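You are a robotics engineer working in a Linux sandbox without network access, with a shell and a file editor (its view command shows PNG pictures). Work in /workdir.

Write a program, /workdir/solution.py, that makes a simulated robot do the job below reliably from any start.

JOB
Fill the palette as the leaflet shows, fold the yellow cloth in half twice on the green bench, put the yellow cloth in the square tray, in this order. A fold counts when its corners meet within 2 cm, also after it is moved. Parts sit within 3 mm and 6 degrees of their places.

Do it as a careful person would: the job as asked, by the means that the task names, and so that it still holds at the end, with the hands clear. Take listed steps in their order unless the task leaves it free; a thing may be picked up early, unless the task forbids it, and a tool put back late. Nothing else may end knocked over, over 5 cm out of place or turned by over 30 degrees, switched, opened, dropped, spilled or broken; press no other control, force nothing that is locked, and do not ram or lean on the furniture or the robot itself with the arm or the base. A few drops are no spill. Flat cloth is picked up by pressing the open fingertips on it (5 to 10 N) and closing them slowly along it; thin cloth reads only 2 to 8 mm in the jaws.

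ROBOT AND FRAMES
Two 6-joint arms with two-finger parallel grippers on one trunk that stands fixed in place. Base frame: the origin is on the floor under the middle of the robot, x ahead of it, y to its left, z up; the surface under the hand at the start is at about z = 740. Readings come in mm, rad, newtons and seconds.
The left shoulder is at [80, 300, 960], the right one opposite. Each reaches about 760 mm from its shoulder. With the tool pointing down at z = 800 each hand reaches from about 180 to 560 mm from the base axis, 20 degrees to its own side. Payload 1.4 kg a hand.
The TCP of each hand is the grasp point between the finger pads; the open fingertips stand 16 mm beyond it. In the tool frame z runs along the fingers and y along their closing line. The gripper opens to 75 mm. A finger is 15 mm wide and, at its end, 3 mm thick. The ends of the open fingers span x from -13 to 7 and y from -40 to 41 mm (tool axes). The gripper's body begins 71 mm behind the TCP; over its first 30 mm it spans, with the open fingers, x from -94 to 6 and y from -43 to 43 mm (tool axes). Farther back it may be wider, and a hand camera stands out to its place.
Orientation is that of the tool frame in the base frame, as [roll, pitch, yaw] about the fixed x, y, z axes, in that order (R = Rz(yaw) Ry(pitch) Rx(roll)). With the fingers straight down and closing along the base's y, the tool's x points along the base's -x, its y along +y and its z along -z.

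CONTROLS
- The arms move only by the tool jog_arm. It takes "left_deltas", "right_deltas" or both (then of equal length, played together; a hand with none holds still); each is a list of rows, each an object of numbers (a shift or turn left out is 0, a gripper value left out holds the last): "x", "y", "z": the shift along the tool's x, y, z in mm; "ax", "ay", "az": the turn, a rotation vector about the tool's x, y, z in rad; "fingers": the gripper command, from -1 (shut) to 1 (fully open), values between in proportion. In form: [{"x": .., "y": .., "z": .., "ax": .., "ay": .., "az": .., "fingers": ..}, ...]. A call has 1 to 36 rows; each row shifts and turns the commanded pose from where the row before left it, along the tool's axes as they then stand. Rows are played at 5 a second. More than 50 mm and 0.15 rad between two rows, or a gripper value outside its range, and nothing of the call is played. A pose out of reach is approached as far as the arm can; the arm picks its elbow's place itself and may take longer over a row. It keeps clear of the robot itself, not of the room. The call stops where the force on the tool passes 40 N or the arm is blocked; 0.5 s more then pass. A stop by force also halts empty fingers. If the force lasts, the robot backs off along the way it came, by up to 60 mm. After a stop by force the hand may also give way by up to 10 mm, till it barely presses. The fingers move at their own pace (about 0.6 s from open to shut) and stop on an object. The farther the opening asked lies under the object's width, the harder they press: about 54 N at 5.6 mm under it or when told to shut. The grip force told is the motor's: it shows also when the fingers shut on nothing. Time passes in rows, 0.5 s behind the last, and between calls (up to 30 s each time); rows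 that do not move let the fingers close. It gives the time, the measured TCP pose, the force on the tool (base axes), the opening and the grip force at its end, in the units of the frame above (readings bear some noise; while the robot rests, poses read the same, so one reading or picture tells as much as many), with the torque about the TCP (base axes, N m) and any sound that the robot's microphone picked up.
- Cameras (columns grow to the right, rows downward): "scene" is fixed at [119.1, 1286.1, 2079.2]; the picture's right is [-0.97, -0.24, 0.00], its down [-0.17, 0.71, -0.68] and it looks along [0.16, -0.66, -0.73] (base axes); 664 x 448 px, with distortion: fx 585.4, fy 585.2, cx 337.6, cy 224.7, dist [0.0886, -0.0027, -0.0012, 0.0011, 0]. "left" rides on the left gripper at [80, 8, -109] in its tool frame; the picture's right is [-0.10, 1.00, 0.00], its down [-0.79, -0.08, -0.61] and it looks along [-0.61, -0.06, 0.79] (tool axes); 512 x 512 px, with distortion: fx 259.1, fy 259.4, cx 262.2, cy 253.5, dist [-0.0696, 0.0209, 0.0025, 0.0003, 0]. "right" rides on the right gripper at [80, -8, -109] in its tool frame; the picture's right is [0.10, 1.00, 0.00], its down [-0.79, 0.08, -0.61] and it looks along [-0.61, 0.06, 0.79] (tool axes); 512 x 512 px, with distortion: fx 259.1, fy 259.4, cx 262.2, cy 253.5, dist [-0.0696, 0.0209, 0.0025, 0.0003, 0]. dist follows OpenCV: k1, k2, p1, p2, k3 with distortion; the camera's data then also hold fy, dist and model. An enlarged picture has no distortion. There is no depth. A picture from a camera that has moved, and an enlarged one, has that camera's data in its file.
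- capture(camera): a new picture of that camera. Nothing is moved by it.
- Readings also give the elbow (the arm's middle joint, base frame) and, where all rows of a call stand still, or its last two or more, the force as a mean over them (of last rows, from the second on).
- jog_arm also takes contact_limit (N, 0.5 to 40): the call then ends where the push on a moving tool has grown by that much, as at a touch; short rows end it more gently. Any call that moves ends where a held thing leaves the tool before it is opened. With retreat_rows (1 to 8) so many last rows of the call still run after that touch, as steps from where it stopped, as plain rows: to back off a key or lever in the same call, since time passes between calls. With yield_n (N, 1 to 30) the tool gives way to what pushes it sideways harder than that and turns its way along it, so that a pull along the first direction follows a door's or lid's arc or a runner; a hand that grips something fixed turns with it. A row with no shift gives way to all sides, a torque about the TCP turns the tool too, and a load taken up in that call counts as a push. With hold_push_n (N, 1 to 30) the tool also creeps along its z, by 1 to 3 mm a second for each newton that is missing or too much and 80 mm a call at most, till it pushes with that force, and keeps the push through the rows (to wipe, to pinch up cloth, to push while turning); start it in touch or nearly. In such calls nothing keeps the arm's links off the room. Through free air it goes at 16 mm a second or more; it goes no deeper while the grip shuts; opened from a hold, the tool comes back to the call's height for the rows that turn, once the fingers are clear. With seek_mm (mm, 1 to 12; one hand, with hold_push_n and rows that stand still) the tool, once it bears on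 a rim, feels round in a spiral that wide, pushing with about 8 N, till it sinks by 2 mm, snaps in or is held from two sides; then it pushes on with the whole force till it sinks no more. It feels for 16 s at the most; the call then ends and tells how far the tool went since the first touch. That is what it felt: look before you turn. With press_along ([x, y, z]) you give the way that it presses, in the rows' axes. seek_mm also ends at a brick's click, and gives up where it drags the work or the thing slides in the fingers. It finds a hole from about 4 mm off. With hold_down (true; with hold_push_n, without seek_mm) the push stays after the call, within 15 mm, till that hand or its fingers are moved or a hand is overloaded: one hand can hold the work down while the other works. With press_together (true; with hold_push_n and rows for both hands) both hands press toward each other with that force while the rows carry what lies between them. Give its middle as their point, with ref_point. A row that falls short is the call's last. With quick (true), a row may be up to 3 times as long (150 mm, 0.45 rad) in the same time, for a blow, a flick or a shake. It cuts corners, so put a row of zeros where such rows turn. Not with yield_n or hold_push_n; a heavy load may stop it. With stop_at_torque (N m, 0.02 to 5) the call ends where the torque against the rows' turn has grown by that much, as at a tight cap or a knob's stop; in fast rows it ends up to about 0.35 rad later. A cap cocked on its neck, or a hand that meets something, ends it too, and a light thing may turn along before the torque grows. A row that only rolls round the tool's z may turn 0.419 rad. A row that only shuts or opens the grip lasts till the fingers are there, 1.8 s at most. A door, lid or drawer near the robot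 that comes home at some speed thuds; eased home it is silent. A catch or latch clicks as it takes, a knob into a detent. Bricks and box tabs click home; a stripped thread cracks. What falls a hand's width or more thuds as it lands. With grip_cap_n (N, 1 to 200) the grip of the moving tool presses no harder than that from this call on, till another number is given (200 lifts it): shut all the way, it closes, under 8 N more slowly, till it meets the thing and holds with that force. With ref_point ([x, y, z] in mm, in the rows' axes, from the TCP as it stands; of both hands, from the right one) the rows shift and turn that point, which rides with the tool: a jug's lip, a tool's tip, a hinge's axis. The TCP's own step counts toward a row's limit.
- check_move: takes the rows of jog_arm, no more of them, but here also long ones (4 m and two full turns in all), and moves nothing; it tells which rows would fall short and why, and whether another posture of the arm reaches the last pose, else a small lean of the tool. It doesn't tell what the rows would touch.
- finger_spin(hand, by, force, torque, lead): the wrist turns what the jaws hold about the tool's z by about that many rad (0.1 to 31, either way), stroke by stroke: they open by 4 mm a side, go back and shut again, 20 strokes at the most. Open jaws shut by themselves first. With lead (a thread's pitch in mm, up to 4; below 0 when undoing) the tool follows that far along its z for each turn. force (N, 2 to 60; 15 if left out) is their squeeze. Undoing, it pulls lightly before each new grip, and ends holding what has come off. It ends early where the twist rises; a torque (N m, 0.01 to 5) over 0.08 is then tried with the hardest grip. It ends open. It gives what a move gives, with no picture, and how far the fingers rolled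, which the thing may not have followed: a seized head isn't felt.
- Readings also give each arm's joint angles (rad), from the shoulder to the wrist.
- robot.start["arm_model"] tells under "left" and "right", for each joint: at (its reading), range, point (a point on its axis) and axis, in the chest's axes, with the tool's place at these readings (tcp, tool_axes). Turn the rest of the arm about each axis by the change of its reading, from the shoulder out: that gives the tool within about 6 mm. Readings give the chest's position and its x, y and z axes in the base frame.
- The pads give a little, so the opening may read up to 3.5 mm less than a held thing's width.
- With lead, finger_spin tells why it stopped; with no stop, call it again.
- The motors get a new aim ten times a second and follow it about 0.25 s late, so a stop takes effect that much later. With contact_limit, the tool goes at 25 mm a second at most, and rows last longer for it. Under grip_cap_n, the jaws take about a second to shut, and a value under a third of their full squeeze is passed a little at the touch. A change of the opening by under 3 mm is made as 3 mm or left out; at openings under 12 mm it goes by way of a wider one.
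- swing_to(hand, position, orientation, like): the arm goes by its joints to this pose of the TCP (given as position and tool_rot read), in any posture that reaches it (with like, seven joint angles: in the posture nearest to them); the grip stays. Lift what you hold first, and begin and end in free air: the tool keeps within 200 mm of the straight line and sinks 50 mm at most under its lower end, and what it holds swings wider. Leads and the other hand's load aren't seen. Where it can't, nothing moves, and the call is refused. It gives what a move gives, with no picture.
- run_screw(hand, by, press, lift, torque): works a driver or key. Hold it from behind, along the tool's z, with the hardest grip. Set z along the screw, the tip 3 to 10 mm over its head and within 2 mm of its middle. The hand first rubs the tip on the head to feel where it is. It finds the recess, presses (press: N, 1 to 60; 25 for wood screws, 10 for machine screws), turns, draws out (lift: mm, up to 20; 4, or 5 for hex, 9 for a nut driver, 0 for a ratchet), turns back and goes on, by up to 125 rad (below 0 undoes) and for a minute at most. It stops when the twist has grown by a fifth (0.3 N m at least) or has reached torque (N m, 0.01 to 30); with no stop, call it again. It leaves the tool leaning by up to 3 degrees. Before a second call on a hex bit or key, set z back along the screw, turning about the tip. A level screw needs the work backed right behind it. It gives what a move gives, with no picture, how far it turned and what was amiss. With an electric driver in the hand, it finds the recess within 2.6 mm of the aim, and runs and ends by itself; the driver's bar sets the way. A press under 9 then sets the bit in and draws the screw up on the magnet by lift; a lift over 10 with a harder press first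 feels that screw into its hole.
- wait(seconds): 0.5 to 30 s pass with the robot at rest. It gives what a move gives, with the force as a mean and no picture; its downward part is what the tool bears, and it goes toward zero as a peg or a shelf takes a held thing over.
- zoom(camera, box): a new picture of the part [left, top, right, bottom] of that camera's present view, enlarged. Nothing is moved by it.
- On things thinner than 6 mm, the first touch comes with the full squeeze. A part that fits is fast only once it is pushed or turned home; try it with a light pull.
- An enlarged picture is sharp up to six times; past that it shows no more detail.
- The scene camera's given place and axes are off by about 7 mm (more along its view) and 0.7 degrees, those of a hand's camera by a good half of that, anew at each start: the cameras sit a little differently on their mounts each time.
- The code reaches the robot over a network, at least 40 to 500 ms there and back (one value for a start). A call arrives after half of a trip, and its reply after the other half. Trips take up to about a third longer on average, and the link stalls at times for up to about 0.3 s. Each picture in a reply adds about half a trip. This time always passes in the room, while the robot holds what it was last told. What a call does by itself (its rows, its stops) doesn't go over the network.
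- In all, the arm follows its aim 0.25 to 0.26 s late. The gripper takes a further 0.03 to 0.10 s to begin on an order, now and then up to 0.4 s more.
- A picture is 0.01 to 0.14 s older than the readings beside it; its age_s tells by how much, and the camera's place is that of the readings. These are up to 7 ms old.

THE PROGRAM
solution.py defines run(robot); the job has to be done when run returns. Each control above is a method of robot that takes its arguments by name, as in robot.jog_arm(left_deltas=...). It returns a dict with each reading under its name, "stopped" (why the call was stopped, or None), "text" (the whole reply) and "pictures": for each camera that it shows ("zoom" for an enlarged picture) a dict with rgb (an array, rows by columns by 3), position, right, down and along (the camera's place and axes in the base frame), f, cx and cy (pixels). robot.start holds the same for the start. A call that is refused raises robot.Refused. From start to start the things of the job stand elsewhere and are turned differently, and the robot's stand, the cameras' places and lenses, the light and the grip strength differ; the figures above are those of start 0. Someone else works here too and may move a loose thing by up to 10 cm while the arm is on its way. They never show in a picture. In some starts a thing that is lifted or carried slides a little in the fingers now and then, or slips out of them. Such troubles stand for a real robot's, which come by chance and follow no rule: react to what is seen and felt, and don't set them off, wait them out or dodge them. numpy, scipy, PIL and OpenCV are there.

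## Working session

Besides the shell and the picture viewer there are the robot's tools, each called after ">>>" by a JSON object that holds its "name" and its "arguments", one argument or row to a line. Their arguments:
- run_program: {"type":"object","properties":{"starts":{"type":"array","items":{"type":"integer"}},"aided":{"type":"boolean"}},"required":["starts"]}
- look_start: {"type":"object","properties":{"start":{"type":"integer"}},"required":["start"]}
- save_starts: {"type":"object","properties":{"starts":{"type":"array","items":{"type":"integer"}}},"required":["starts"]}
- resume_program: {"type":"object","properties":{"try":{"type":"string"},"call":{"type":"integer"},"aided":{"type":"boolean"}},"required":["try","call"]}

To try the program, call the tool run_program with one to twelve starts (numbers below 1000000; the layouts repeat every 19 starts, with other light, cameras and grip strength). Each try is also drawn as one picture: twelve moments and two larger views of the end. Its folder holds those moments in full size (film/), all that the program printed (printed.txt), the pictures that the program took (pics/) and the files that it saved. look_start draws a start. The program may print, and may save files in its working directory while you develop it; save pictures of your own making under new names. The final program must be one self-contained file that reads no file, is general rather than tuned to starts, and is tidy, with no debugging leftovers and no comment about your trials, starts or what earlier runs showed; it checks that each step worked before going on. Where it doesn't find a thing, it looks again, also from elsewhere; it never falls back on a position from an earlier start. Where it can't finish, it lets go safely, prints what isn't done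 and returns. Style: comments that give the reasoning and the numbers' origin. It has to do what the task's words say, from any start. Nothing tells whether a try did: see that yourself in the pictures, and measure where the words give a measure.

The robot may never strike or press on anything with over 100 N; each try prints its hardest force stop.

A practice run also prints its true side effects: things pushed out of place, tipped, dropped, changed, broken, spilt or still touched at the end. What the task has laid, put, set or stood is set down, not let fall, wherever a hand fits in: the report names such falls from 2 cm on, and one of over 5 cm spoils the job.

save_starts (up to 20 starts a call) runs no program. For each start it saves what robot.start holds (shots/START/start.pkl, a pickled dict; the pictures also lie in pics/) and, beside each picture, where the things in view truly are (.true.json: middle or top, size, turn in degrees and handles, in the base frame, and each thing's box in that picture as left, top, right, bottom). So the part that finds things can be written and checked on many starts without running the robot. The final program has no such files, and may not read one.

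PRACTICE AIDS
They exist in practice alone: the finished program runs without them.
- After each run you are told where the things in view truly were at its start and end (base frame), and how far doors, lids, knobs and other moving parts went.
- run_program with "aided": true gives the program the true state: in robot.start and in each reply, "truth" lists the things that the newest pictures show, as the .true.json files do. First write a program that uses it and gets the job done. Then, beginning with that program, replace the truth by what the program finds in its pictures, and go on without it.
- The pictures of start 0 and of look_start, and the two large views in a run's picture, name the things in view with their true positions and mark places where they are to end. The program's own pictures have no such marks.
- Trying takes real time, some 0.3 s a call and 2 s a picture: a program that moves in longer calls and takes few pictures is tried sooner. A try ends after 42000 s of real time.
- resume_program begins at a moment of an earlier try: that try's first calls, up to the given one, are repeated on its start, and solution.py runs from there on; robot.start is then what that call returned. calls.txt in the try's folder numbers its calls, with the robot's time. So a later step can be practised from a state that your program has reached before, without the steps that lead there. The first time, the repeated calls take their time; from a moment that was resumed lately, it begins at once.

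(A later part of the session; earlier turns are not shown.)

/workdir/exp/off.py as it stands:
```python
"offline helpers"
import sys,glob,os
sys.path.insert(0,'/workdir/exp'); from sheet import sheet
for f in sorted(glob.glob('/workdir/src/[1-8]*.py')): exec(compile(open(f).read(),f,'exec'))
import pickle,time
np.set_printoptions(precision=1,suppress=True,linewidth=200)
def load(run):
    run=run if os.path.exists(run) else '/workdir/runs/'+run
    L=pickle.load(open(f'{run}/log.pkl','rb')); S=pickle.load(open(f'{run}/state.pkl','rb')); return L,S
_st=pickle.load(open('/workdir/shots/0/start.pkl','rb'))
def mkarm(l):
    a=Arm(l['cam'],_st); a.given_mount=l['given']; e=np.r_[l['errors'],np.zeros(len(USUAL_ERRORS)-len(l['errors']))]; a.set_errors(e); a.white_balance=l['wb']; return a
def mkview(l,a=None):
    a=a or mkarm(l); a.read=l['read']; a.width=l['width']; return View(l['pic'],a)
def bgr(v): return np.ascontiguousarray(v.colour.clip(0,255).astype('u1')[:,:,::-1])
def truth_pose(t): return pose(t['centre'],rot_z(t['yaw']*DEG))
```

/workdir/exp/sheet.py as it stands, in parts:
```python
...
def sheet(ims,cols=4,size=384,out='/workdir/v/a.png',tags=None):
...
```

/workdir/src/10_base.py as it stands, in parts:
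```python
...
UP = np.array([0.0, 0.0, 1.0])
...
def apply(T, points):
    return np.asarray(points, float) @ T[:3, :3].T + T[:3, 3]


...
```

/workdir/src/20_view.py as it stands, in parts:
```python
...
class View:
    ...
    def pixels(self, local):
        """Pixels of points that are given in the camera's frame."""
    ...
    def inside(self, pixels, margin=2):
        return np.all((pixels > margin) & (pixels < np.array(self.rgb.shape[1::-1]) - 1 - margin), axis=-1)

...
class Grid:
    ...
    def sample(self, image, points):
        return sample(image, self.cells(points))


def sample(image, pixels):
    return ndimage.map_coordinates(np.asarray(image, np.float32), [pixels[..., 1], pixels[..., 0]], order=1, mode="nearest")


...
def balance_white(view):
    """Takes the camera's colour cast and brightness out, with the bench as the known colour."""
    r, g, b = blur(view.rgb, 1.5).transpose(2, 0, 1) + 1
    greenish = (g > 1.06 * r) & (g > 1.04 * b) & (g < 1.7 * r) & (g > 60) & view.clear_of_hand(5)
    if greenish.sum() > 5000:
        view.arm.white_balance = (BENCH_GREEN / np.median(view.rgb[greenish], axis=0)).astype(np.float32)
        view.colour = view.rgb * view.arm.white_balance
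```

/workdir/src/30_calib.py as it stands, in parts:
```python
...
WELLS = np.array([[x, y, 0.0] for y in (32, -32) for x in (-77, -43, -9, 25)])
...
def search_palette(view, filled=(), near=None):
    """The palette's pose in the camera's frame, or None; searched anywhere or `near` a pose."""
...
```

```bash
cd /workdir/exp; cat > an5.py <<'E'
from off import *
import off
ims=[];tags=[]
_fe=fit_edges
def fe(view,image,T,points,normals,*a):
    T1,f=_fe(view,image,T,points,normals,*a)
    im=cv2.resize(bgr(view),None,fx=2,fy=2,interpolation=cv2.INTER_CUBIC)
    u0=view.pixels(apply(T,points))*2+.5; u=view.pixels(apply(T1,points))*2+.5
    for p,q,k in zip(u0,u,f):
        cv2.circle(im,tuple(p.round().astype(int)),1,(255,0,0),-1); cv2.circle(im,tuple(q.round().astype(int)),1,(0,255,0) if k else (0,0,255),-1)
    c=u.mean(0).astype(int).clip(190,830); ims.append(im[c[1]-190:c[1]+190,c[0]-190:c[0]+190]); tags.append(round(f.mean(),2)); return T1,f
off.fit_edges=fe
for run,ids in (('009_start9',(5,7,8,12)),('009_start4',(13,14,15)),('009_start1',(17,))):
    L,S=load(run)
    for i in ids:
        v=mkview(L[i]); balance_white(v); n=len(ims); search_palette(v,near=truth_pose(L[i]['truth']['china palette']))
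        if len(ims)==n: print('score low',run,i)
sheet(ims,tags=tags)
E
python3 an5.py
```

```text
score low 009_start9 5
score low 009_start9 7
score low 009_start9 8
score low 009_start9 12
score low 009_start4 14
score low 009_start1 17
```

View /workdir/v/a.png

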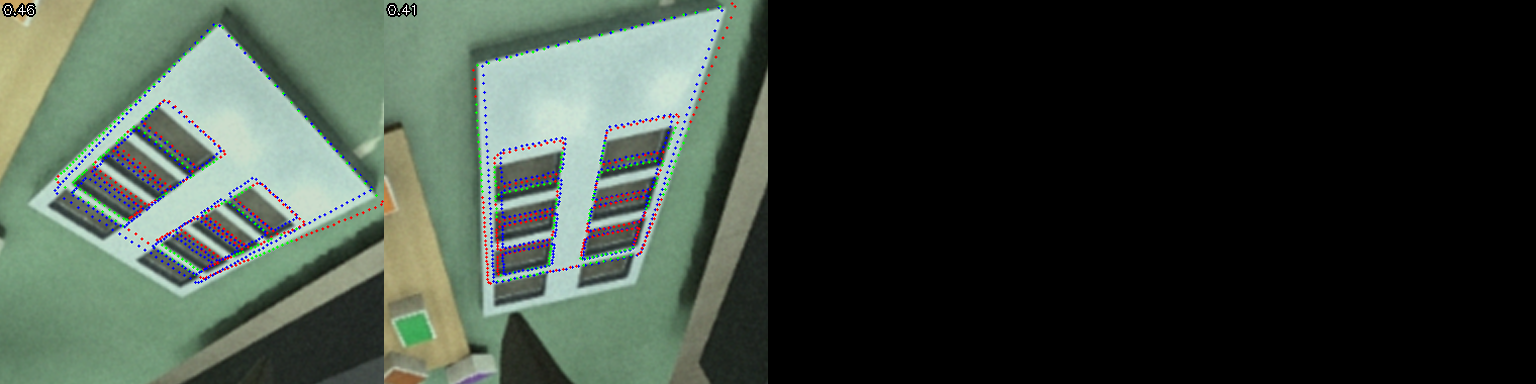

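```bash
cd /workdir/exp; cat > an6.py <<'E'
from off import *
np.set_printoptions(precision=2)
D=pickle.load(open('sight.pkl','rb'))
for run,d in D.items():
    L,S=load(run); out={'left':[],'right':[]}
    for n,read,s in d['sight']:
        l=[l for l in L if np.allclose(l['read'],read)][0]; v=mkview(l); im=l['pic']['rgb'].astype('f4')
        def col(P):
            u=v.pixels(apply(s,P)); u=u[v.inside(u)]; return np.median([sample(im[...,c],u) for c in range(3)],1)
        p=col([[x,0,0] for x in range(-90,90,10)]); b=col([[x,y,-16] for x in (-135,135) for y in range(-90,30,10)]); w=col(WELLS-UP*8)
        out[n].append([p[1],p[0]/p[1],p[2]/p[1],b[1],b[0]/b[1],b[2]/b[1],w[1]/p[1]])
    for n,o in out.items(): print(run[-3:],n[0],np.min(o,0),np.max(o,0))
E
python3 an6.py
```

```text
rt1 l [126.82   0.88   1.03 127.55   0.79   0.86   0.39] [208.46   0.91   1.05 149.76   0.82   0.9    0.46]
rt1 r [207.62   0.93   1.08 138.09   0.79   0.88   0.44] [232.84   0.94   1.09 182.21   0.86   0.93   0.46]
t10 l [189.76   0.95   1.01 146.86   0.86   0.84   0.43] [233.88   0.98   1.02 168.86   0.9    0.88   0.51]
t10 r [227.42   0.93   1.   160.31   0.82   0.84   0.46] [253.03   0.95   1.01 185.67   0.84   0.86   0.52]
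t13 l [163.64   0.94   0.98 129.01   0.82   0.82   0.35] [225.82   0.97   1.01 161.85   0.88   0.86   0.48]
t13 r [192.28   0.94   1.   147.41   0.82   0.82   0.43] [215.63   0.94   1.   162.36   0.84   0.84   0.49]
t15 l [149.78   0.96   1.01 111.38   0.84   0.83   0.32] [220.6    0.98   1.02 154.29   0.94   0.88   0.44]
t15 r [172.95   0.88   1.06 135.53   0.78   0.88   0.42] [207.52   0.89   1.08 165.66   0.82   0.92   0.48]
rt3 l [214.23   0.98   1.   157.3    0.87   0.84   0.38] [241.14   1.     1.02 187.5    0.91   0.88   0.45]
rt3 r [241.25   0.99   0.98 164.33   0.86   0.79   0.46] [254.55   1.01   1.   212.03   0.9    0.83   0.57]
t30 l [155.3    0.96   0.96 122.71   0.84   0.78   0.32] [215.19   0.99   0.97 135.75   0.89   0.82   0.43]
t30 r [157.61   0.97   0.97 115.47   0.85   0.79   0.4 ] [178.46   0.98   0.99 133.56   0.87   0.81   0.46]
rt4 l [181.52   0.99   0.99 126.98   0.89   0.84   0.35] [226.24   1.05   1.01 152.     0.92   0.87   0.44]
rt4 r [237.66   0.93   1.01 168.93   0.82   0.85   0.47] [250.05   0.97   1.03 182.89   0.83   0.86   0.49]
rt9 l [172.75   0.87   1.01 147.5    0.77   0.9    0.4 ] [253.16   0.88   1.09 192.73   0.79   0.93   0.47]
rt9 r [218.8    0.95   1.01 154.79   0.83   0.87   0.47] [252.94   0.96   1.02 182.01   0.85   0.88   0.49]
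```

```bash
cd /workdir; ls; ls src exp runs; cat mk.sh; cat src/10_base.py
```

```text
__pycache__
exp
mk.sh
pics
runs
shots
solution.py
src
start0
v
exp:
an1.py
an2.py
an3.py
an4.py
an5.py
an6.py
base.py
cal_004_start0.pkl
cal_004_start9.pkl
dev.py
e1.py
e2.py
e3.py
e4.py
off.py
pal_geo.py
sheet.py
sight.pkl
t1.py
vis.py

runs:
002_start1
003_start6
004_start0
004_start9
005_start0
006_start2
009_start1
009_start10
009_start13
009_start15
009_start3
009_start30
009_start4
009_start9

src:
10_base.py
20_view.py
30_calib.py
#!/bin/sh
# dev build: sources + dev helpers + experiment
cd /workdir; cat src/[1-8]*.py exp/dev.py "$@" > solution.py; python3 -m py_compile solution.py
import cv2
import numpy as np
from scipy import ndimage
from scipy.optimize import least_squares
from scipy.spatial.transform import Rotation

# Lengths are in mm and angles in rad. A pose is a 4 x 4 matrix in the base frame.
DEG = np.pi / 180
UP = np.array([0.0, 0.0, 1.0])
BENCH = 740.0  # height of the bench top; the calibration takes it as its datum


class GiveUp(Exception):
    """A step can't be done."""


class Disturbed(Exception):
    """A move didn't run as planned; the step has to look again and start over."""


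# ------------------------------------------------------------------ geometry

def rot_x(a):
    c, s = np.cos(a), np.sin(a)
    return np.array([[1, 0, 0], [0, c, -s], [0, s, c]])


def rot_y(a):
    c, s = np.cos(a), np.sin(a)
    return np.array([[c, 0, s], [0, 1, 0], [-s, 0, c]])


def rot_z(a):
    c, s = np.cos(a), np.sin(a)
    return np.array([[c, -s, 0], [s, c, 0], [0, 0, 1]])


def rot(vector):
    return cv2.Rodrigues(np.array(vector, float))[0]


def rot_vector(R):
    return Rotation.from_matrix(R).as_rotvec()


def pose(p=(0, 0, 0), R=np.eye(3)):
    T = np.eye(4)
    T[:3, :3], T[:3, 3] = R, p
    return T


def inverse(T):
    return pose(-T[:3, :3].T @ T[:3, 3], T[:3, :3].T)


def apply(T, points):
    return np.asarray(points, float) @ T[:3, :3].T + T[:3, 3]


def shifted(T, by):
    return pose(T[:3, 3] + by, T[:3, :3])


def norm(v):
    return np.linalg.norm(v, axis=-1)


def unit(v):
    v = np.asarray(v, float)
    return v / np.maximum(norm(v), 1e-9)[..., None]


def heading(v):
    return np.arctan2(v[1], v[0])


def level(angle):
    """The level unit vector with that heading."""
    return np.array([np.cos(angle), np.sin(angle), 0.0])


def wrap(angle):
    return (angle + np.pi) % (2 * np.pi) - np.pi


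def at_height(xy, z):
    return np.array([xy[0], xy[1], z], float)


def hand_down(yaw, lean=0.0, toward=None):
    """Fingers down with the camera looking along `yaw`, then leant so that they point `toward` a heading."""
    toward = yaw if toward is None else toward
    return rot_z(toward) @ rot_y(-lean) @ rot_z(yaw - toward) @ rot_y(np.pi)


# ------------------------------------------------------------------ the arms

# Link lengths of robot.start["arm_model"], brought to zero angles. Joints: base yaw, three
# parallel pitches, wrist yaw, roll. The left arm is the mirror image of the right one.
UPPER_ARM, FOREARM, WRIST, SHOULDER_OUT = 264.0, np.array([-60.0, 0, 245.0]), 74.0, 20.0
WRIST_TO_TCP = np.array([44.0, 0, 166.3])
# The joints' ranges; the elbow's begins where the arm is straight (0.24 rad).
JOINT_LOW = np.array([-2.5, -1.53, 0.30, -1.53, -1.53, -2.05])
JOINT_HIGH = np.array([2.5, 2.05, 3.05, 1.53, 1.53, 2.05])
ROW_MM, ROW_RAD, CALL_ROWS = 45.0, 0.135, 36  # just inside the limits of jog_arm
JAW = 75.0
# What the calibration expects of an arm (see Arm.set_errors), and the spread about it.
USUAL_ERRORS = np.r_[np.zeros(6), np.array([0.1, 0.1, 1.0]) * DEG, np.zeros(6)]
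ERROR_SPREAD = np.r_[np.array([0.7, 0.6, 0.6, 1.0, 1.5, 3.0]) * DEG, np.full(3, 0.5 * DEG), np.full(3, 4.0), np.full(3, 0.4 * DEG)]
# Outermost points of a hand (tool axes): open fingertips, finger roots, body, camera, wrist motors.
HAND = np.array([[x, side * y, z] for side in (-1, 1) for x, y, z in
                 [(6, 40, 16), (-4, 40, 16), (10, 68, -68), (-94, 68, -68), (98, 22, -95), (98, 22, -130),
                  (-95, 45, -170), (5, 45, -170), (-95, 45, -280), (5, 45, -280)]], float)


class Arm:
    """Kinematics of one arm, and the map between the poses that are read and the true ones."""

    def __init__(self, name, start):
        self.name = name
        self.side = 1 if name == "left" else -1
        self.base = np.array([60.0, 300.0 * self.side, 960.0])
        self.update(start)
        self.aim = self.read                # the commanded pose, in the terms of the readings
        self.opening = self.width           # the commanded opening
        self.given_mount = inverse(self.read) @ camera_pose(start["pictures"][name])
        self.white_balance = np.ones(3, np.float32)
        self.set_errors(USUAL_ERRORS)

    def update(self, reply):
        turn = Rotation.from_euler("xyz", reply[self.name + "_tool_rot"]).as_matrix()
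        self.read = pose(reply[self.name + "_position"], turn)
        self.width = reply[self.name + "_gripper_width"]
        self.force = np.array(reply[self.name + "_ft_force"])

    def set_errors(self, errors):
        """Six joint zero errors, three sags under gravity, the shift and the turn of the camera."""
        self.errors = errors
        self.mount = pose(self.given_mount[:3, 3] + errors[9:12], rot(errors[12:15]) @ self.given_mount[:3, :3])

    def bend(self, q):
        """How far the links stand from their motors: a zero error, and a sag that grows with the lever."""
        upper, fore, hand = np.sin(q[1]), np.sin(q[1] + q[2] - 0.24), np.sin(q[1] + q[2] + q[3])
        levers = [0, upper + 0.6 * fore + 0.2 * hand - 0.8, fore + 0.3 * hand - 0.9, hand, 0, 0]
        return self.errors[:6] + np.r_[0, self.errors[6:9], 0, 0] * levers

    def forward(self, q):
        pitch = np.cumsum(q[1:4])
        wrist = (rot_y(pitch[0]) @ UP * UPPER_ARM + rot_y(pitch[1]) @ FOREARM
                 + rot_y(pitch[2]) @ UP * WRIST + [SHOULDER_OUT, 0, 0])
        R = rot_z(q[0]) @ rot_y(pitch[2]) @ rot_x(q[4]) @ rot_z(q[5])
        return pose(self.base + rot_z(q[0]) @ wrist + R @ WRIST_TO_TCP, R)

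    def joints(self, T):
        """The elbow-up joint angles of a pose; too far away, they are those of the straight arm."""
        wrist = T[:3, 3] - T[:3, :3] @ WRIST_TO_TCP - self.base
        yaw = heading(wrist)
        M = rot_z(-yaw) @ T[:3, :3]
        pitch = np.arctan2(M[0, 2], M[2, 2]) % (2 * np.pi)
        out = norm(wrist[:2]) - SHOULDER_OUT - WRIST * np.sin(pitch)
        up = wrist[2] - WRIST * np.cos(pitch)
        fore = norm(FOREARM)
        bow = np.arccos(np.clip((out ** 2 + up ** 2 - UPPER_ARM ** 2 - fore ** 2) / (2 * UPPER_ARM * fore), -1, 1))
        shoulder = np.arctan2(out, up) - np.arctan2(fore * np.sin(bow), UPPER_ARM + fore * np.cos(bow))
        elbow = bow + np.arctan2(-FOREARM[0], FOREARM[2])
        return np.array([yaw, shoulder, elbow, pitch - shoulder - elbow,
                         -np.arcsin(np.clip(M[1, 2], -1, 1)), np.arctan2(M[1, 0], M[1, 1])])

    def true_of(self, read):
        q = self.joints(read)
        return self.forward(q + self.bend(q))

    def motors_for(self, T):
        q = self.joints(T)
        return q - self.bend(q - self.bend(q))

    def slack(self, T):
        """How far (rad) the nearest joint is from its end at a true pose; below 0 it is out of reach."""
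        q = self.joints(T)
        if q[2] < JOINT_LOW[2]:
            return -1.0
        q = q - self.bend(q)
        return min((q - JOINT_LOW).min(), (JOINT_HIGH - q).min())

    @property
    def pose(self):
        return self.true_of(self.read)

    @property
    def goal(self):
        """The true pose that the present command stands for."""
        return self.true_of(self.aim)

    def between(self, start, q_end, share):
        """A straight line for the TCP, with the turn of a move by joints, which never winds the wrist up."""
        q_start = self.joints(start)
        by_joints = self.forward(q_start + share * (q_end - q_start))
        straight = pose((1 - share) * start[:3, 3] + share * self.forward(q_end)[:3, 3], by_joints[:3, :3])
        for part in np.linspace(1, 0, 11):
            T = shifted(by_joints, part * (straight[:3, 3] - by_joints[:3, 3]))
            q = self.joints(T)
            if np.all(q > JOINT_LOW) and np.all(q < JOINT_HIGH):
                break
        return T


class Rig:
    """The robot: moves in true poses, and pictures with true camera poses."""

    def __init__(self, robot):
        self.robot = robot
        self.left, self.right = Arm("left", robot.start), Arm("right", robot.start)
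        self.arms = (self.left, self.right)

    def other(self, arm):
        return self.right if arm is self.left else self.left

    def take(self, reply):
        for arm in self.arms:
            arm.update(reply)
        return reply

    def wait(self, seconds=0.5):
        self.take(self.robot.wait(seconds=seconds))

    def send(self, rows, **options):
        """Plays rows ({arm: list}); gives why they were stopped, or None."""
        for first in range(0, len(next(iter(rows.values()))), CALL_ROWS):
            deltas = {arm.name + "_deltas": part[first:first + CALL_ROWS] for arm, part in rows.items()}
            reply = self.take(self.robot.jog_arm(**deltas, **options))
            if reply["stopped"]:
                return reply["stopped"]
        return None

    def play(self, paths, step=ROW_MM, opening=None, **options):
        """Moves the arms together through true poses ({arm: [poses]}), `step` mm a row at most."""
        aims = {arm: [arm.aim] for arm in paths}
        for ends in zip(*paths.values()):
            if any(arm.slack(T) < 0 for arm, T in zip(paths, ends)):
                raise Disturbed("a pose is out of reach")
            goals = [arm.motors_for(T) for arm, T in zip(paths, ends)]
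            count = 1
            while True:
                legs = [[aims[arm][-1]] + [arm.between(aims[arm][-1], q, (i + 1) / count) for i in range(count)]
                        for arm, q in zip(paths, goals)]
                steps = [inverse(a) @ b for leg in legs for a, b in zip(leg, leg[1:])]
                excess = max(max(norm(d[:3, 3]) / step, norm(rot_vector(d[:3, :3])) / ROW_RAD) for d in steps)
                if excess <= 1:
                    break
                count = int(np.ceil(count * excess))
            for arm, leg in zip(paths, legs):
                aims[arm] += leg[1:]
        rows = {}
        for arm, chain in aims.items():
            if opening is not None:
                arm.opening = opening
            steps = [inverse(a) @ b for a, b in zip(chain, chain[1:])]
            rows[arm] = [dict(zip(("x", "y", "z", "ax", "ay", "az", "fingers"),
                                  map(float, [*d[:3, 3], *rot_vector(d[:3, :3]), finger_command(arm.opening)])))
                         for d in steps]
        stopped = self.send(rows, **options)
        for arm, chain in aims.items():
            # In free air the tool rests within 4 mm and a degree of its command. After a stop or
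            # a row that fell short, the robot has put the command where the tool is.
            miss = inverse(chain[-1]) @ arm.read
            lost = stopped or norm(miss[:3, 3]) > 12 or norm(rot_vector(miss[:3, :3])) > 4 * DEG
            arm.aim = arm.read if lost else chain[-1]
            stopped = stopped or (lost and "the hand fell short") or None
        return stopped

    def move_both(self, paths, **options):
        stopped = self.play(paths, **options)
        if stopped:
            raise Disturbed(stopped)

    def move(self, arm, *path, **options):
        self.move_both({arm: list(path)}, **options)

    def look(self, arm, box=None):
        """A picture of a hand's camera, enlarged to a box of its pixels if one is given."""
        if box is None:
            picture = self.robot.capture(camera=arm.name)["pictures"][arm.name]
        else:
            picture = self.robot.zoom(camera=arm.name, box=[int(v) for v in box])["pictures"]["zoom"]
        arm.read = camera_pose(picture) @ inverse(arm.given_mount)
        return View(picture, arm)


def finger_command(opening):
    return float(np.clip(2 * opening / JAW - 1, -1, 1))


def camera_pose(picture):
    axes = np.column_stack([picture["right"], picture["down"], picture["along"]])
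    return pose(picture["position"], Rotation.from_matrix(axes).as_matrix())
```

```bash
cd /workdir; cat src/20_view.py; cat src/30_calib.py
```

```text
# ------------------------------------------------------------------ pictures

# A finger as two convex parts (tool axes, y from its pad outward), and the outline of the hand's
# body as its camera sees it; both measured on pictures of one hand taken by the other.
FINGER = [np.array([[6, 0, 16], [6, 2.5, 16], [-4, 0, 16], [-4, 2.5, 16], [8, 0, -10], [8, 6.5, -10],
                    [-25, 0, -10], [-25, 6.5, -10]], float),
          np.array([[8, 0, -10], [8, 6.5, -10], [-25, 0, -10], [-25, 6.5, -10], [10, 0, -68], [10, 30, -68],
                    [-85, 0, -68], [-85, 30, -68]], float)]
BODY_OUTLINE = np.array([[x, y, z] for x in (6, -85) for y in (-58, 58) for z in (-72, -115)], float)


class View:
    """A picture of a hand's camera with its lens and its true pose."""

    def __init__(self, picture, arm):
        self.rgb = picture["rgb"]
        self.focal = np.array([picture["f"], picture.get("fy", picture["f"])], float)
        self.centre = np.array([picture["cx"], picture["cy"]], float)
        self.dist = np.array(picture.get("dist", np.zeros(5)), float)
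        self.arm, self.read, self.width = arm, arm.read, arm.width
        self.colour = self.rgb * arm.white_balance

    @property
    def pose(self):
        return self.arm.true_of(self.read) @ self.arm.mount

    def pixels(self, local):
        """Pixels of points that are given in the camera's frame."""
        depth = np.maximum(local[..., 2], 1.0)
        x, y = local[..., 0] / depth, local[..., 1] / depth
        k1, k2, p1, p2, k3 = self.dist
        r = np.minimum(x * x + y * y, 4.0)
        gain = 1 + r * (k1 + r * (k2 + r * k3))
        bent = [x * gain + 2 * p1 * x * y + p2 * (r + 2 * x * x), y * gain + p1 * (r + 2 * y * y) + 2 * p2 * x * y]
        return np.stack(bent, -1) * self.focal + self.centre

    def project(self, points):
        return self.pixels(apply(inverse(self.pose), points))

    def local_rays(self, pixels):
        K = np.array([[self.focal[0], 0, self.centre[0]], [0, self.focal[1], self.centre[1]], [0, 0, 1]])
        flat = cv2.undistortPointsIter(np.array(pixels, float).reshape(-1, 1, 2), K, self.dist, None, None,
                                       (cv2.TERM_CRITERIA_COUNT, 12, 0)).reshape(-1, 2)
        return np.column_stack([flat, np.ones(len(flat))]).reshape(np.shape(pixels)[:-1] + (3,))

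    def on_plane(self, pixels, z):
        T = self.pose
        rays = self.local_rays(pixels) @ T[:3, :3].T
        return T[:3, 3] + rays * (z - T[2, 3]) / np.minimum(rays[..., 2:], -0.05)

    def inside(self, pixels, margin=2):
        return np.all((pixels > margin) & (pixels < np.array(self.rgb.shape[1::-1]) - 1 - margin), axis=-1)

    def silhouette(self, local, margin):
        """Mask of the convex hull of points in the camera's frame, grown by `margin` pixels."""
        mask = np.zeros(self.rgb.shape[:2], np.uint8)
        hull = cv2.convexHull(np.clip(self.pixels(local), -5000, 5000).round().astype(np.int32))
        cv2.fillConvexPoly(mask, hull, 1)
        cv2.polylines(mask, [hull], True, 1, max(1, int(round(2 * margin))))
        return mask > 0

    def clear_of_hand(self, margin=1.5):
        """Mask of the pixels that the camera's own hand doesn't hide; the margin is in mm."""
        to_camera = inverse(self.arm.mount)
        parts = [BODY_OUTLINE] + [(part + [0, self.width / 2, 0]) * [1, side, 1] for part in FINGER for side in (-1, 1)]
        return ~np.any([self.silhouette(apply(to_camera, part), margin * self.focal[0] / 140) for part in parts], axis=0)

    def from_above(self, image, grid, z):
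        """An image of this view as it lies on a level plane; 0 where the view doesn't reach."""
        pixels = self.project(grid.points(z)).astype(np.float32)
        return cv2.remap(image.astype(np.float32), pixels[..., 0], pixels[..., 1], cv2.INTER_LINEAR)


class Grid:
    """A map of the bench: columns run along the base's x, rows along its y."""

    def __init__(self, low, high, cell):
        self.low, self.cell = np.array(low[:2], float), cell
        self.shape = tuple(np.ceil((np.array(high[:2]) - self.low) / cell).astype(int)[::-1] + 1)

    def points(self, z):
        rows, columns = np.indices(self.shape)
        return np.dstack([self.low[0] + columns * self.cell, self.low[1] + rows * self.cell, np.full(self.shape, z)])

    def place(self, cells):
        """Base x, y of (column, row)."""
        return self.low + np.asarray(cells, float) * self.cell

    def cells(self, points):
        return (np.asarray(points, float)[..., :2] - self.low) / self.cell

    def sample(self, image, points):
        return sample(image, self.cells(points))


def sample(image, pixels):
    return ndimage.map_coordinates(np.asarray(image, np.float32), [pixels[..., 1], pixels[..., 0]], order=1, mode="nearest")


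def blur(image, sigma):
    return cv2.GaussianBlur(np.asarray(image, np.float32), (0, 0), sigma)


def rectangle_edges(middle, half, z, spacing):
    """Points along a level rectangle's sides, clear of its corners, and their outward normals."""
    points, normals = [], []
    for axis in (0, 1):
        for sign in (-1, 1):
            span = half[1 - axis] - 2
            for along in np.linspace(-span, span, max(2, int(2 * span / spacing))):
                normal = np.eye(3)[axis] * sign
                points.append(at_height(middle, z) + normal * half[axis] + np.eye(3)[1 - axis] * along)
                normals.append(normal)
    return np.array(points), np.array(normals)


def find_edges(image, pixels, directions, reach):
    """The steepest rise along each direction within `reach` pixels: its offset and its height."""
    span = np.arange(-reach - 1, reach + 1.01, 0.5)
    values = sample(image, pixels[:, None] + directions[:, None] * span[:, None])
    rise, middle = values[:, 4:] - values[:, :-4], span[2:-2]
    peak, each = np.clip(rise.argmax(1), 1, rise.shape[1] - 2), np.arange(len(pixels))
    before, top, after = rise[each, peak - 1], rise[each, peak], rise[each, peak + 1]
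    fraction = np.clip(0.5 * (before - after) / np.minimum(before - 2 * top + after, -1e-6), -1, 1)
    return middle[peak] + 0.5 * fraction, top


def fit_edges(view, image, T, points, normals, reaches, least_rise, usable=None, prior=None):
    """Refines a thing's pose T in the camera's frame, till its edges lie where the image rises along their normals.

    `prior` holds the tolerated shifts and turns of the first guess, in the thing's axes. Gives
    the pose and, for each point, whether an edge was found there.
    """
    tangents = np.cross(normals, UP)
    guess = T
    for reach in reaches:
        pixels = view.pixels(apply(T, points))
        across = unit(view.pixels(apply(T, points + tangents)) - pixels)[:, ::-1] * [1, -1]
        across *= np.sign(((view.pixels(apply(T, points + normals)) - pixels) * across).sum(1))[:, None]
        offset, rise = find_edges(image, pixels, across, reach)
        seen = (rise > least_rise) & view.inside(pixels)
        if usable is not None:
            seen &= sample(usable, pixels) > 0.99
        if seen.sum() < 8:
            return guess, np.zeros(len(points), bool)
        target = pixels + across * offset[:, None]

        def misses(change):
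            moved = T @ pose(change[:3], rot(change[3:]))
            return ((view.pixels(apply(moved, points)) - target) * across).sum(1)

        for _ in range(4):
            miss = misses(np.zeros(6))
            slopes = np.column_stack([(misses(1e-4 * e) - miss) / 1e-4 for e in np.eye(6)])
            weights = seen / (1 + (miss / (reach / 5)) ** 2)
            gone = inverse(guess) @ T
            hold = np.full(6, 1e-6) if prior is None else 1 / np.square(prior)
            change = -np.linalg.solve(slopes.T @ (slopes * weights[:, None]) + np.diag(hold),
                                      slopes.T @ (weights * miss) + hold * np.r_[gone[:3, 3], rot_vector(gone[:3, :3])])
            T = T @ pose(change[:3], rot(change[3:]))
    return T, seen & (np.abs(misses(np.zeros(6))) < 0.4 * reaches[-1])


BENCH_GREEN = np.array([112.0, 145.0, 117.0])  # the bench's mean colour; all colour limits refer to this light


def bench_mask(colour):
    r, g, b = blur(colour, 1.0).transpose(2, 0, 1) + 1
    return (r / g > 0.62) & (r / g < 0.92) & (b / g > 0.66) & (b / g < 0.93) & (g > 45)


def balance_white(view):
    """Takes the camera's colour cast and brightness out, with the bench as the known colour."""
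    r, g, b = blur(view.rgb, 1.5).transpose(2, 0, 1) + 1
    greenish = (g > 1.06 * r) & (g > 1.04 * b) & (g < 1.7 * r) & (g > 60) & view.clear_of_hand(5)
    if greenish.sum() > 5000:
        view.arm.white_balance = (BENCH_GREEN / np.median(view.rgb[greenish], axis=0)).astype(np.float32)
        view.colour = view.rgb * view.arm.white_balance


# ------------------------------------------------------------------ the palette, and the calibration on it

# The palette's frame lies in the middle of its top, with x toward the mixing dishes. Its
# measures were taken from enlarged pictures; a well has 0.8 mm of play on each side of a pan.
PALETTE_HALF, PALETTE_TOP = (100.0, 60.0), BENCH + 16
WELL_HALF, WELL_DEPTH = (13.8, 19.8), 8.5
WELLS = np.array([[x, y, 0.0] for y in (32, -32) for x in (-77, -43, -9, 25)])
PAN = np.array([26.0, 38.0, 18.0])
CORNERS = np.array([[-1, -1], [1, -1], [1, 1], [-1, 1]], float)
PALETTE_CORNERS = np.column_stack([CORNERS * PALETTE_HALF, np.zeros(4)])


def box_points(size):
    """Corners of a box whose frame lies in the middle of its top."""
    return np.array([[*(corner * size[:2] / 2), z] for corner in CORNERS for z in (0, -size[2])])


def match_shape(image, grid, shape, reach, yaws):
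    """Where a turned template fits a map best: mean agreement and pose. shape(x, y) gives its weights."""
    span = np.arange(-np.ceil(reach / grid.cell), np.ceil(reach / grid.cell) + 1) * grid.cell
    X, Y = np.meshgrid(span, span)
    best = (-np.inf, None)
    for yaw in yaws:
        weights = shape(X * np.cos(yaw) + Y * np.sin(yaw), Y * np.cos(yaw) - X * np.sin(yaw)).astype(np.float32)
        score = cv2.filter2D(image.astype(np.float32), -1, weights, borderType=cv2.BORDER_CONSTANT) / np.abs(weights).sum()
        row, column = np.unravel_index(score.argmax(), score.shape)
        if score[row, column] > best[0]:
            best = (score[row, column], pose(at_height(grid.place([column, row]), 0), rot_z(yaw)))
    return best


def fit_palette(view, guess, filled=(), hidden=None, rough=False):
    """The palette's pose in the camera's frame from its edges, or None; `filled` wells hold a pan.

    A `rough` fit also finds the camera's tilt and height; otherwise these are trusted.
    """
    T = inverse(view.pose) @ guess
    scale = view.focal[0] / norm(T[:3, 3])  # pixels a mm
    # Blue tells the china best from both the green bench and the dark wells.
    image, usable = blur(view.colour[..., 2], 0.7), view.clear_of_hand()
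    if hidden is not None:
        usable &= ~hidden
    for index in filled:
        usable &= ~view.silhouette(apply(T, box_points(PAN * [1, 1, 0.55]) + WELLS[index] + UP * 10), 2 * scale)
    outline, outward = rectangle_edges((0, 0), PALETTE_HALF, 0, 5)
    parts = [(outline, -outward)] + [rectangle_edges(well, WELL_HALF, 0, 3) for i, well in enumerate(WELLS) if i not in filled]
    points, normals = (np.vstack(part) for part in zip(*parts))
    last = max(2.5, 1.2 * scale)
    prior = [8, 8, 8, 3 * DEG, 3 * DEG, 8 * DEG] if rough else [4, 4, 1.5, 0.2 * DEG, 0.2 * DEG, 3 * DEG]
    T, found = fit_edges(view, image, T, points, normals, np.geomspace((10 if rough else 5) * scale + 1, last, 5), 12, usable, prior)
    pixels = view.pixels(apply(T, points))
    open_points = view.inside(pixels) & (sample(usable, pixels) > 0.99)
    return T if found.sum() >= max(25, 0.75 * open_points.sum()) else None


def search_palette(view, filled=(), near=None):
    """The palette's pose in the camera's frame, or None; searched anywhere or `near` a pose."""
    def shape(x, y):
        weights = np.where((abs(x) < PALETTE_HALF[0]) & (abs(y) < PALETTE_HALF[1]), 1.0,
                           -1.0 * ((abs(x) < PALETTE_HALF[0] + 10) & (abs(y) < PALETTE_HALF[1] + 10)))
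        for index, well in enumerate(WELLS):
            weights[(abs(x - well[0]) < WELL_HALF[0]) & (abs(y - well[1]) < WELL_HALF[1])] = -1.0 * (index not in filled)
        return weights

    r, g, b = blur(view.colour, 0.8).transpose(2, 0, 1) + 1
    # The wells' floors may shine, so they are only told as darker than the china around them.
    around = cv2.morphologyEx(b, cv2.MORPH_CLOSE, np.ones((45, 45), np.uint8))
    china = np.where((b > 100) & (b > 0.72 * around) & (b > 0.93 * g) & (b > 0.93 * r), 1.0, -1.0) * view.clear_of_hand()
    if near is None:
        grid, yaws = Grid((100, -300), (800, 800), 3.0), np.arange(0, 360, 4) * DEG
    else:
        grid, yaws = Grid(near[:2, 3] - 250, near[:2, 3] + 250, 3.0), heading(near[:3, 0]) + np.arange(-42, 43, 3) * DEG
    score, guess = match_shape(view.from_above(china, grid, PALETTE_TOP), grid, shape, 132, yaws)
    return fit_palette(view, shifted(guess, UP * PALETTE_TOP), filled, rough=True) if score > 0.3 else None


def fingertips(views):
    """Rays (camera frame, at depth 1) to the open fingertips, with the side they are on.

    In the median of pictures from many poses the dark fingers stand before an even ground.
    """
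    view, rays, fine = views[0], [], 4
    bright = np.median([each.colour.max(2) for each in views], axis=0).astype(np.float32)
    for side in (-1, 1):
        tip = apply(inverse(view.arm.given_mount), TIP + [0, side * (JAW / 2 + 1), 0])
        half = 22  # pixels; the camera may sit up to 10 mm off
        left, top = view.pixels(tip).round().astype(int) - half
        window = cv2.resize(bright[top:top + 3 * half, left:left + 2 * half], None, fx=fine, fy=fine, interpolation=cv2.INTER_CUBIC)
        dark, light = np.percentile(window[-half * fine:], 15), np.percentile(window[:half * fine], 30)
        labels, _ = ndimage.label(window < (dark + light) / 2)
        rows, columns = np.nonzero(labels == np.bincount(labels[-1], minlength=2)[1:].argmax() + 1)
        if light > 1.3 * dark and rows.size and rows.min() > 0:
            end = np.array([columns[rows <= rows.min() + fine].mean() + 0.5, rows.min()]) / fine - 0.5
            rays.append((side, view.local_rays(end + [left, top])))
    return rays


TIP = np.array([5.5, 0, 16.0])  # the corner of a fingertip that ends its outline in the hand's camera


def hand_is_clear(arm, T, floor, margin=0.08):
    """Whether the arm reaches T with all of the hand above `floor` and clear of the robot's chest plate."""
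    points = apply(T, HAND)
    by_chest = (points[:, 0] < 155) & (points[:, 2] < 1100)
    return arm.slack(T) > margin and points[:, 2].min() > floor and not by_chest.any()


def camera_on(arm, R, target, distance, ray=(0.0, -0.42)):
    """The TCP pose, turned as R, whose camera has `target` at that distance along a ray (x, y at depth 1)."""
    return pose(target - R @ apply(arm.mount, unit([*ray, 1]) * distance), R)


def calibration_poses(arm, palette, count):
    """Poses that see all the palette and, together, tell most about the arm's errors."""
    rng = np.random.default_rng(0)
    errors, candidates = arm.errors, []
    toward_palette = heading(palette[:3, 3] - arm.base)
    for _ in range(4000):
        R = hand_down(toward_palette + rng.uniform(-1.7, 1.7), rng.uniform(0, 0.9), rng.uniform(-np.pi, np.pi))
        T = camera_on(arm, R, palette[:3, 3], rng.uniform(220, 400), (rng.uniform(-0.5, 0.5), rng.uniform(-0.6, -0.35)))
        seen = apply(inverse(T @ arm.mount) @ palette, PALETTE_CORNERS)
        rays = seen[:, :2] / seen[:, 2:]
        steep = unit(apply(T, arm.mount[:3, 3]) - palette[:3, 3])[2] > 0.6
        if (steep and np.abs(rays).max() < 0.92 and rays[:, 1].max() < -0.16 and hand_is_clear(arm, T, BENCH + 100, 0.15)
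                and apply(T, HAND)[:, 0].max() < palette[0, 3] + 300):
            read = arm.forward(arm.motors_for(T))
            seen_as = inverse(arm.true_of(read) @ arm.mount) @ palette
            slopes = []
            for change in np.diag(ERROR_SPREAD) * 0.01:
                arm.set_errors(errors + change)
                slopes.append(sighting_miss(arm, read, palette, seen_as) / 0.01)
            arm.set_errors(errors)
            slopes += [sighting_miss(arm, read, moved_palette(palette, change), seen_as) / 0.01
                       for change in np.diag(PALETTE_SPREAD) * 0.01]
            candidates.append((T, np.array(slopes) @ np.array(slopes).T))
            if len(candidates) == 120:
                break
    known, chosen = np.eye(len(ERROR_SPREAD) + len(PALETTE_SPREAD)), []
    for _ in range(min(count, len(candidates))):
        T, gain = candidates.pop(int(np.argmax([np.linalg.slogdet(known + gain)[1] for _, gain in candidates])))
        known += gain
        chosen.append(T)
    return sorted(chosen, key=lambda T: arm.joints(T)[5])


PALETTE_SPREAD = np.array([30.0, 30.0, 1.0, 10 * DEG])


def moved_palette(palette, change):
    return pose(palette[:3, 3] + change[:3], rot_z(change[3]) @ palette[:3, :3])


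def sighting_miss(arm, read, palette, seen_as):
    """How badly the model explains a sighting, in units of the joints' play (0.7 mm, 0.25 degrees)."""
    expected = inverse(arm.true_of(read) @ arm.mount) @ palette
    return np.r_[(expected[:3, 3] - seen_as[:3, 3]) / 0.7, rot_vector(expected[:3, :3].T @ seen_as[:3, :3]) / (0.25 * DEG)]


def lying_flat(T, z):
    return pose(at_height(T[:3, 3], z), rot_z(heading(T[:3, 0])))


def adjust(arms, sightings, tips):
    """Fits the arms' errors and the palette's pose to all sightings (view, palette in its frame)."""
    first = lying_flat(sightings[0][0].pose @ sightings[0][1], PALETTE_TOP)
    size = len(ERROR_SPREAD)

    def misses(x):
        palette = moved_palette(first, x[-4:] * PALETTE_SPREAD)
        parts = []
        for index, arm in enumerate(arms):
            arm.set_errors(USUAL_ERRORS + x[index * size:(index + 1) * size] * ERROR_SPREAD)
            for side, ray in tips.get(arm, []):
                tip = apply(inverse(arm.mount), TIP + [0, side * (JAW / 2 + 1), 0])
                parts.append((tip - ray * tip[2])[:2] / 0.25)
        parts += [sighting_miss(view.arm, view.read, palette, seen_as) for view, seen_as in sightings]
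        # Large misses count less, so that one wrong sighting can't bend the fit.
        data = np.concatenate(parts)
        return np.r_[data / (1 + (data / 3) ** 2) ** 0.25, x]

    x = least_squares(misses, np.zeros(size * len(arms) + 4), method="lm", xtol=1e-4, ftol=1e-5).x
    misses(x)
    return moved_palette(first, x[-4:] * PALETTE_SPREAD)
```

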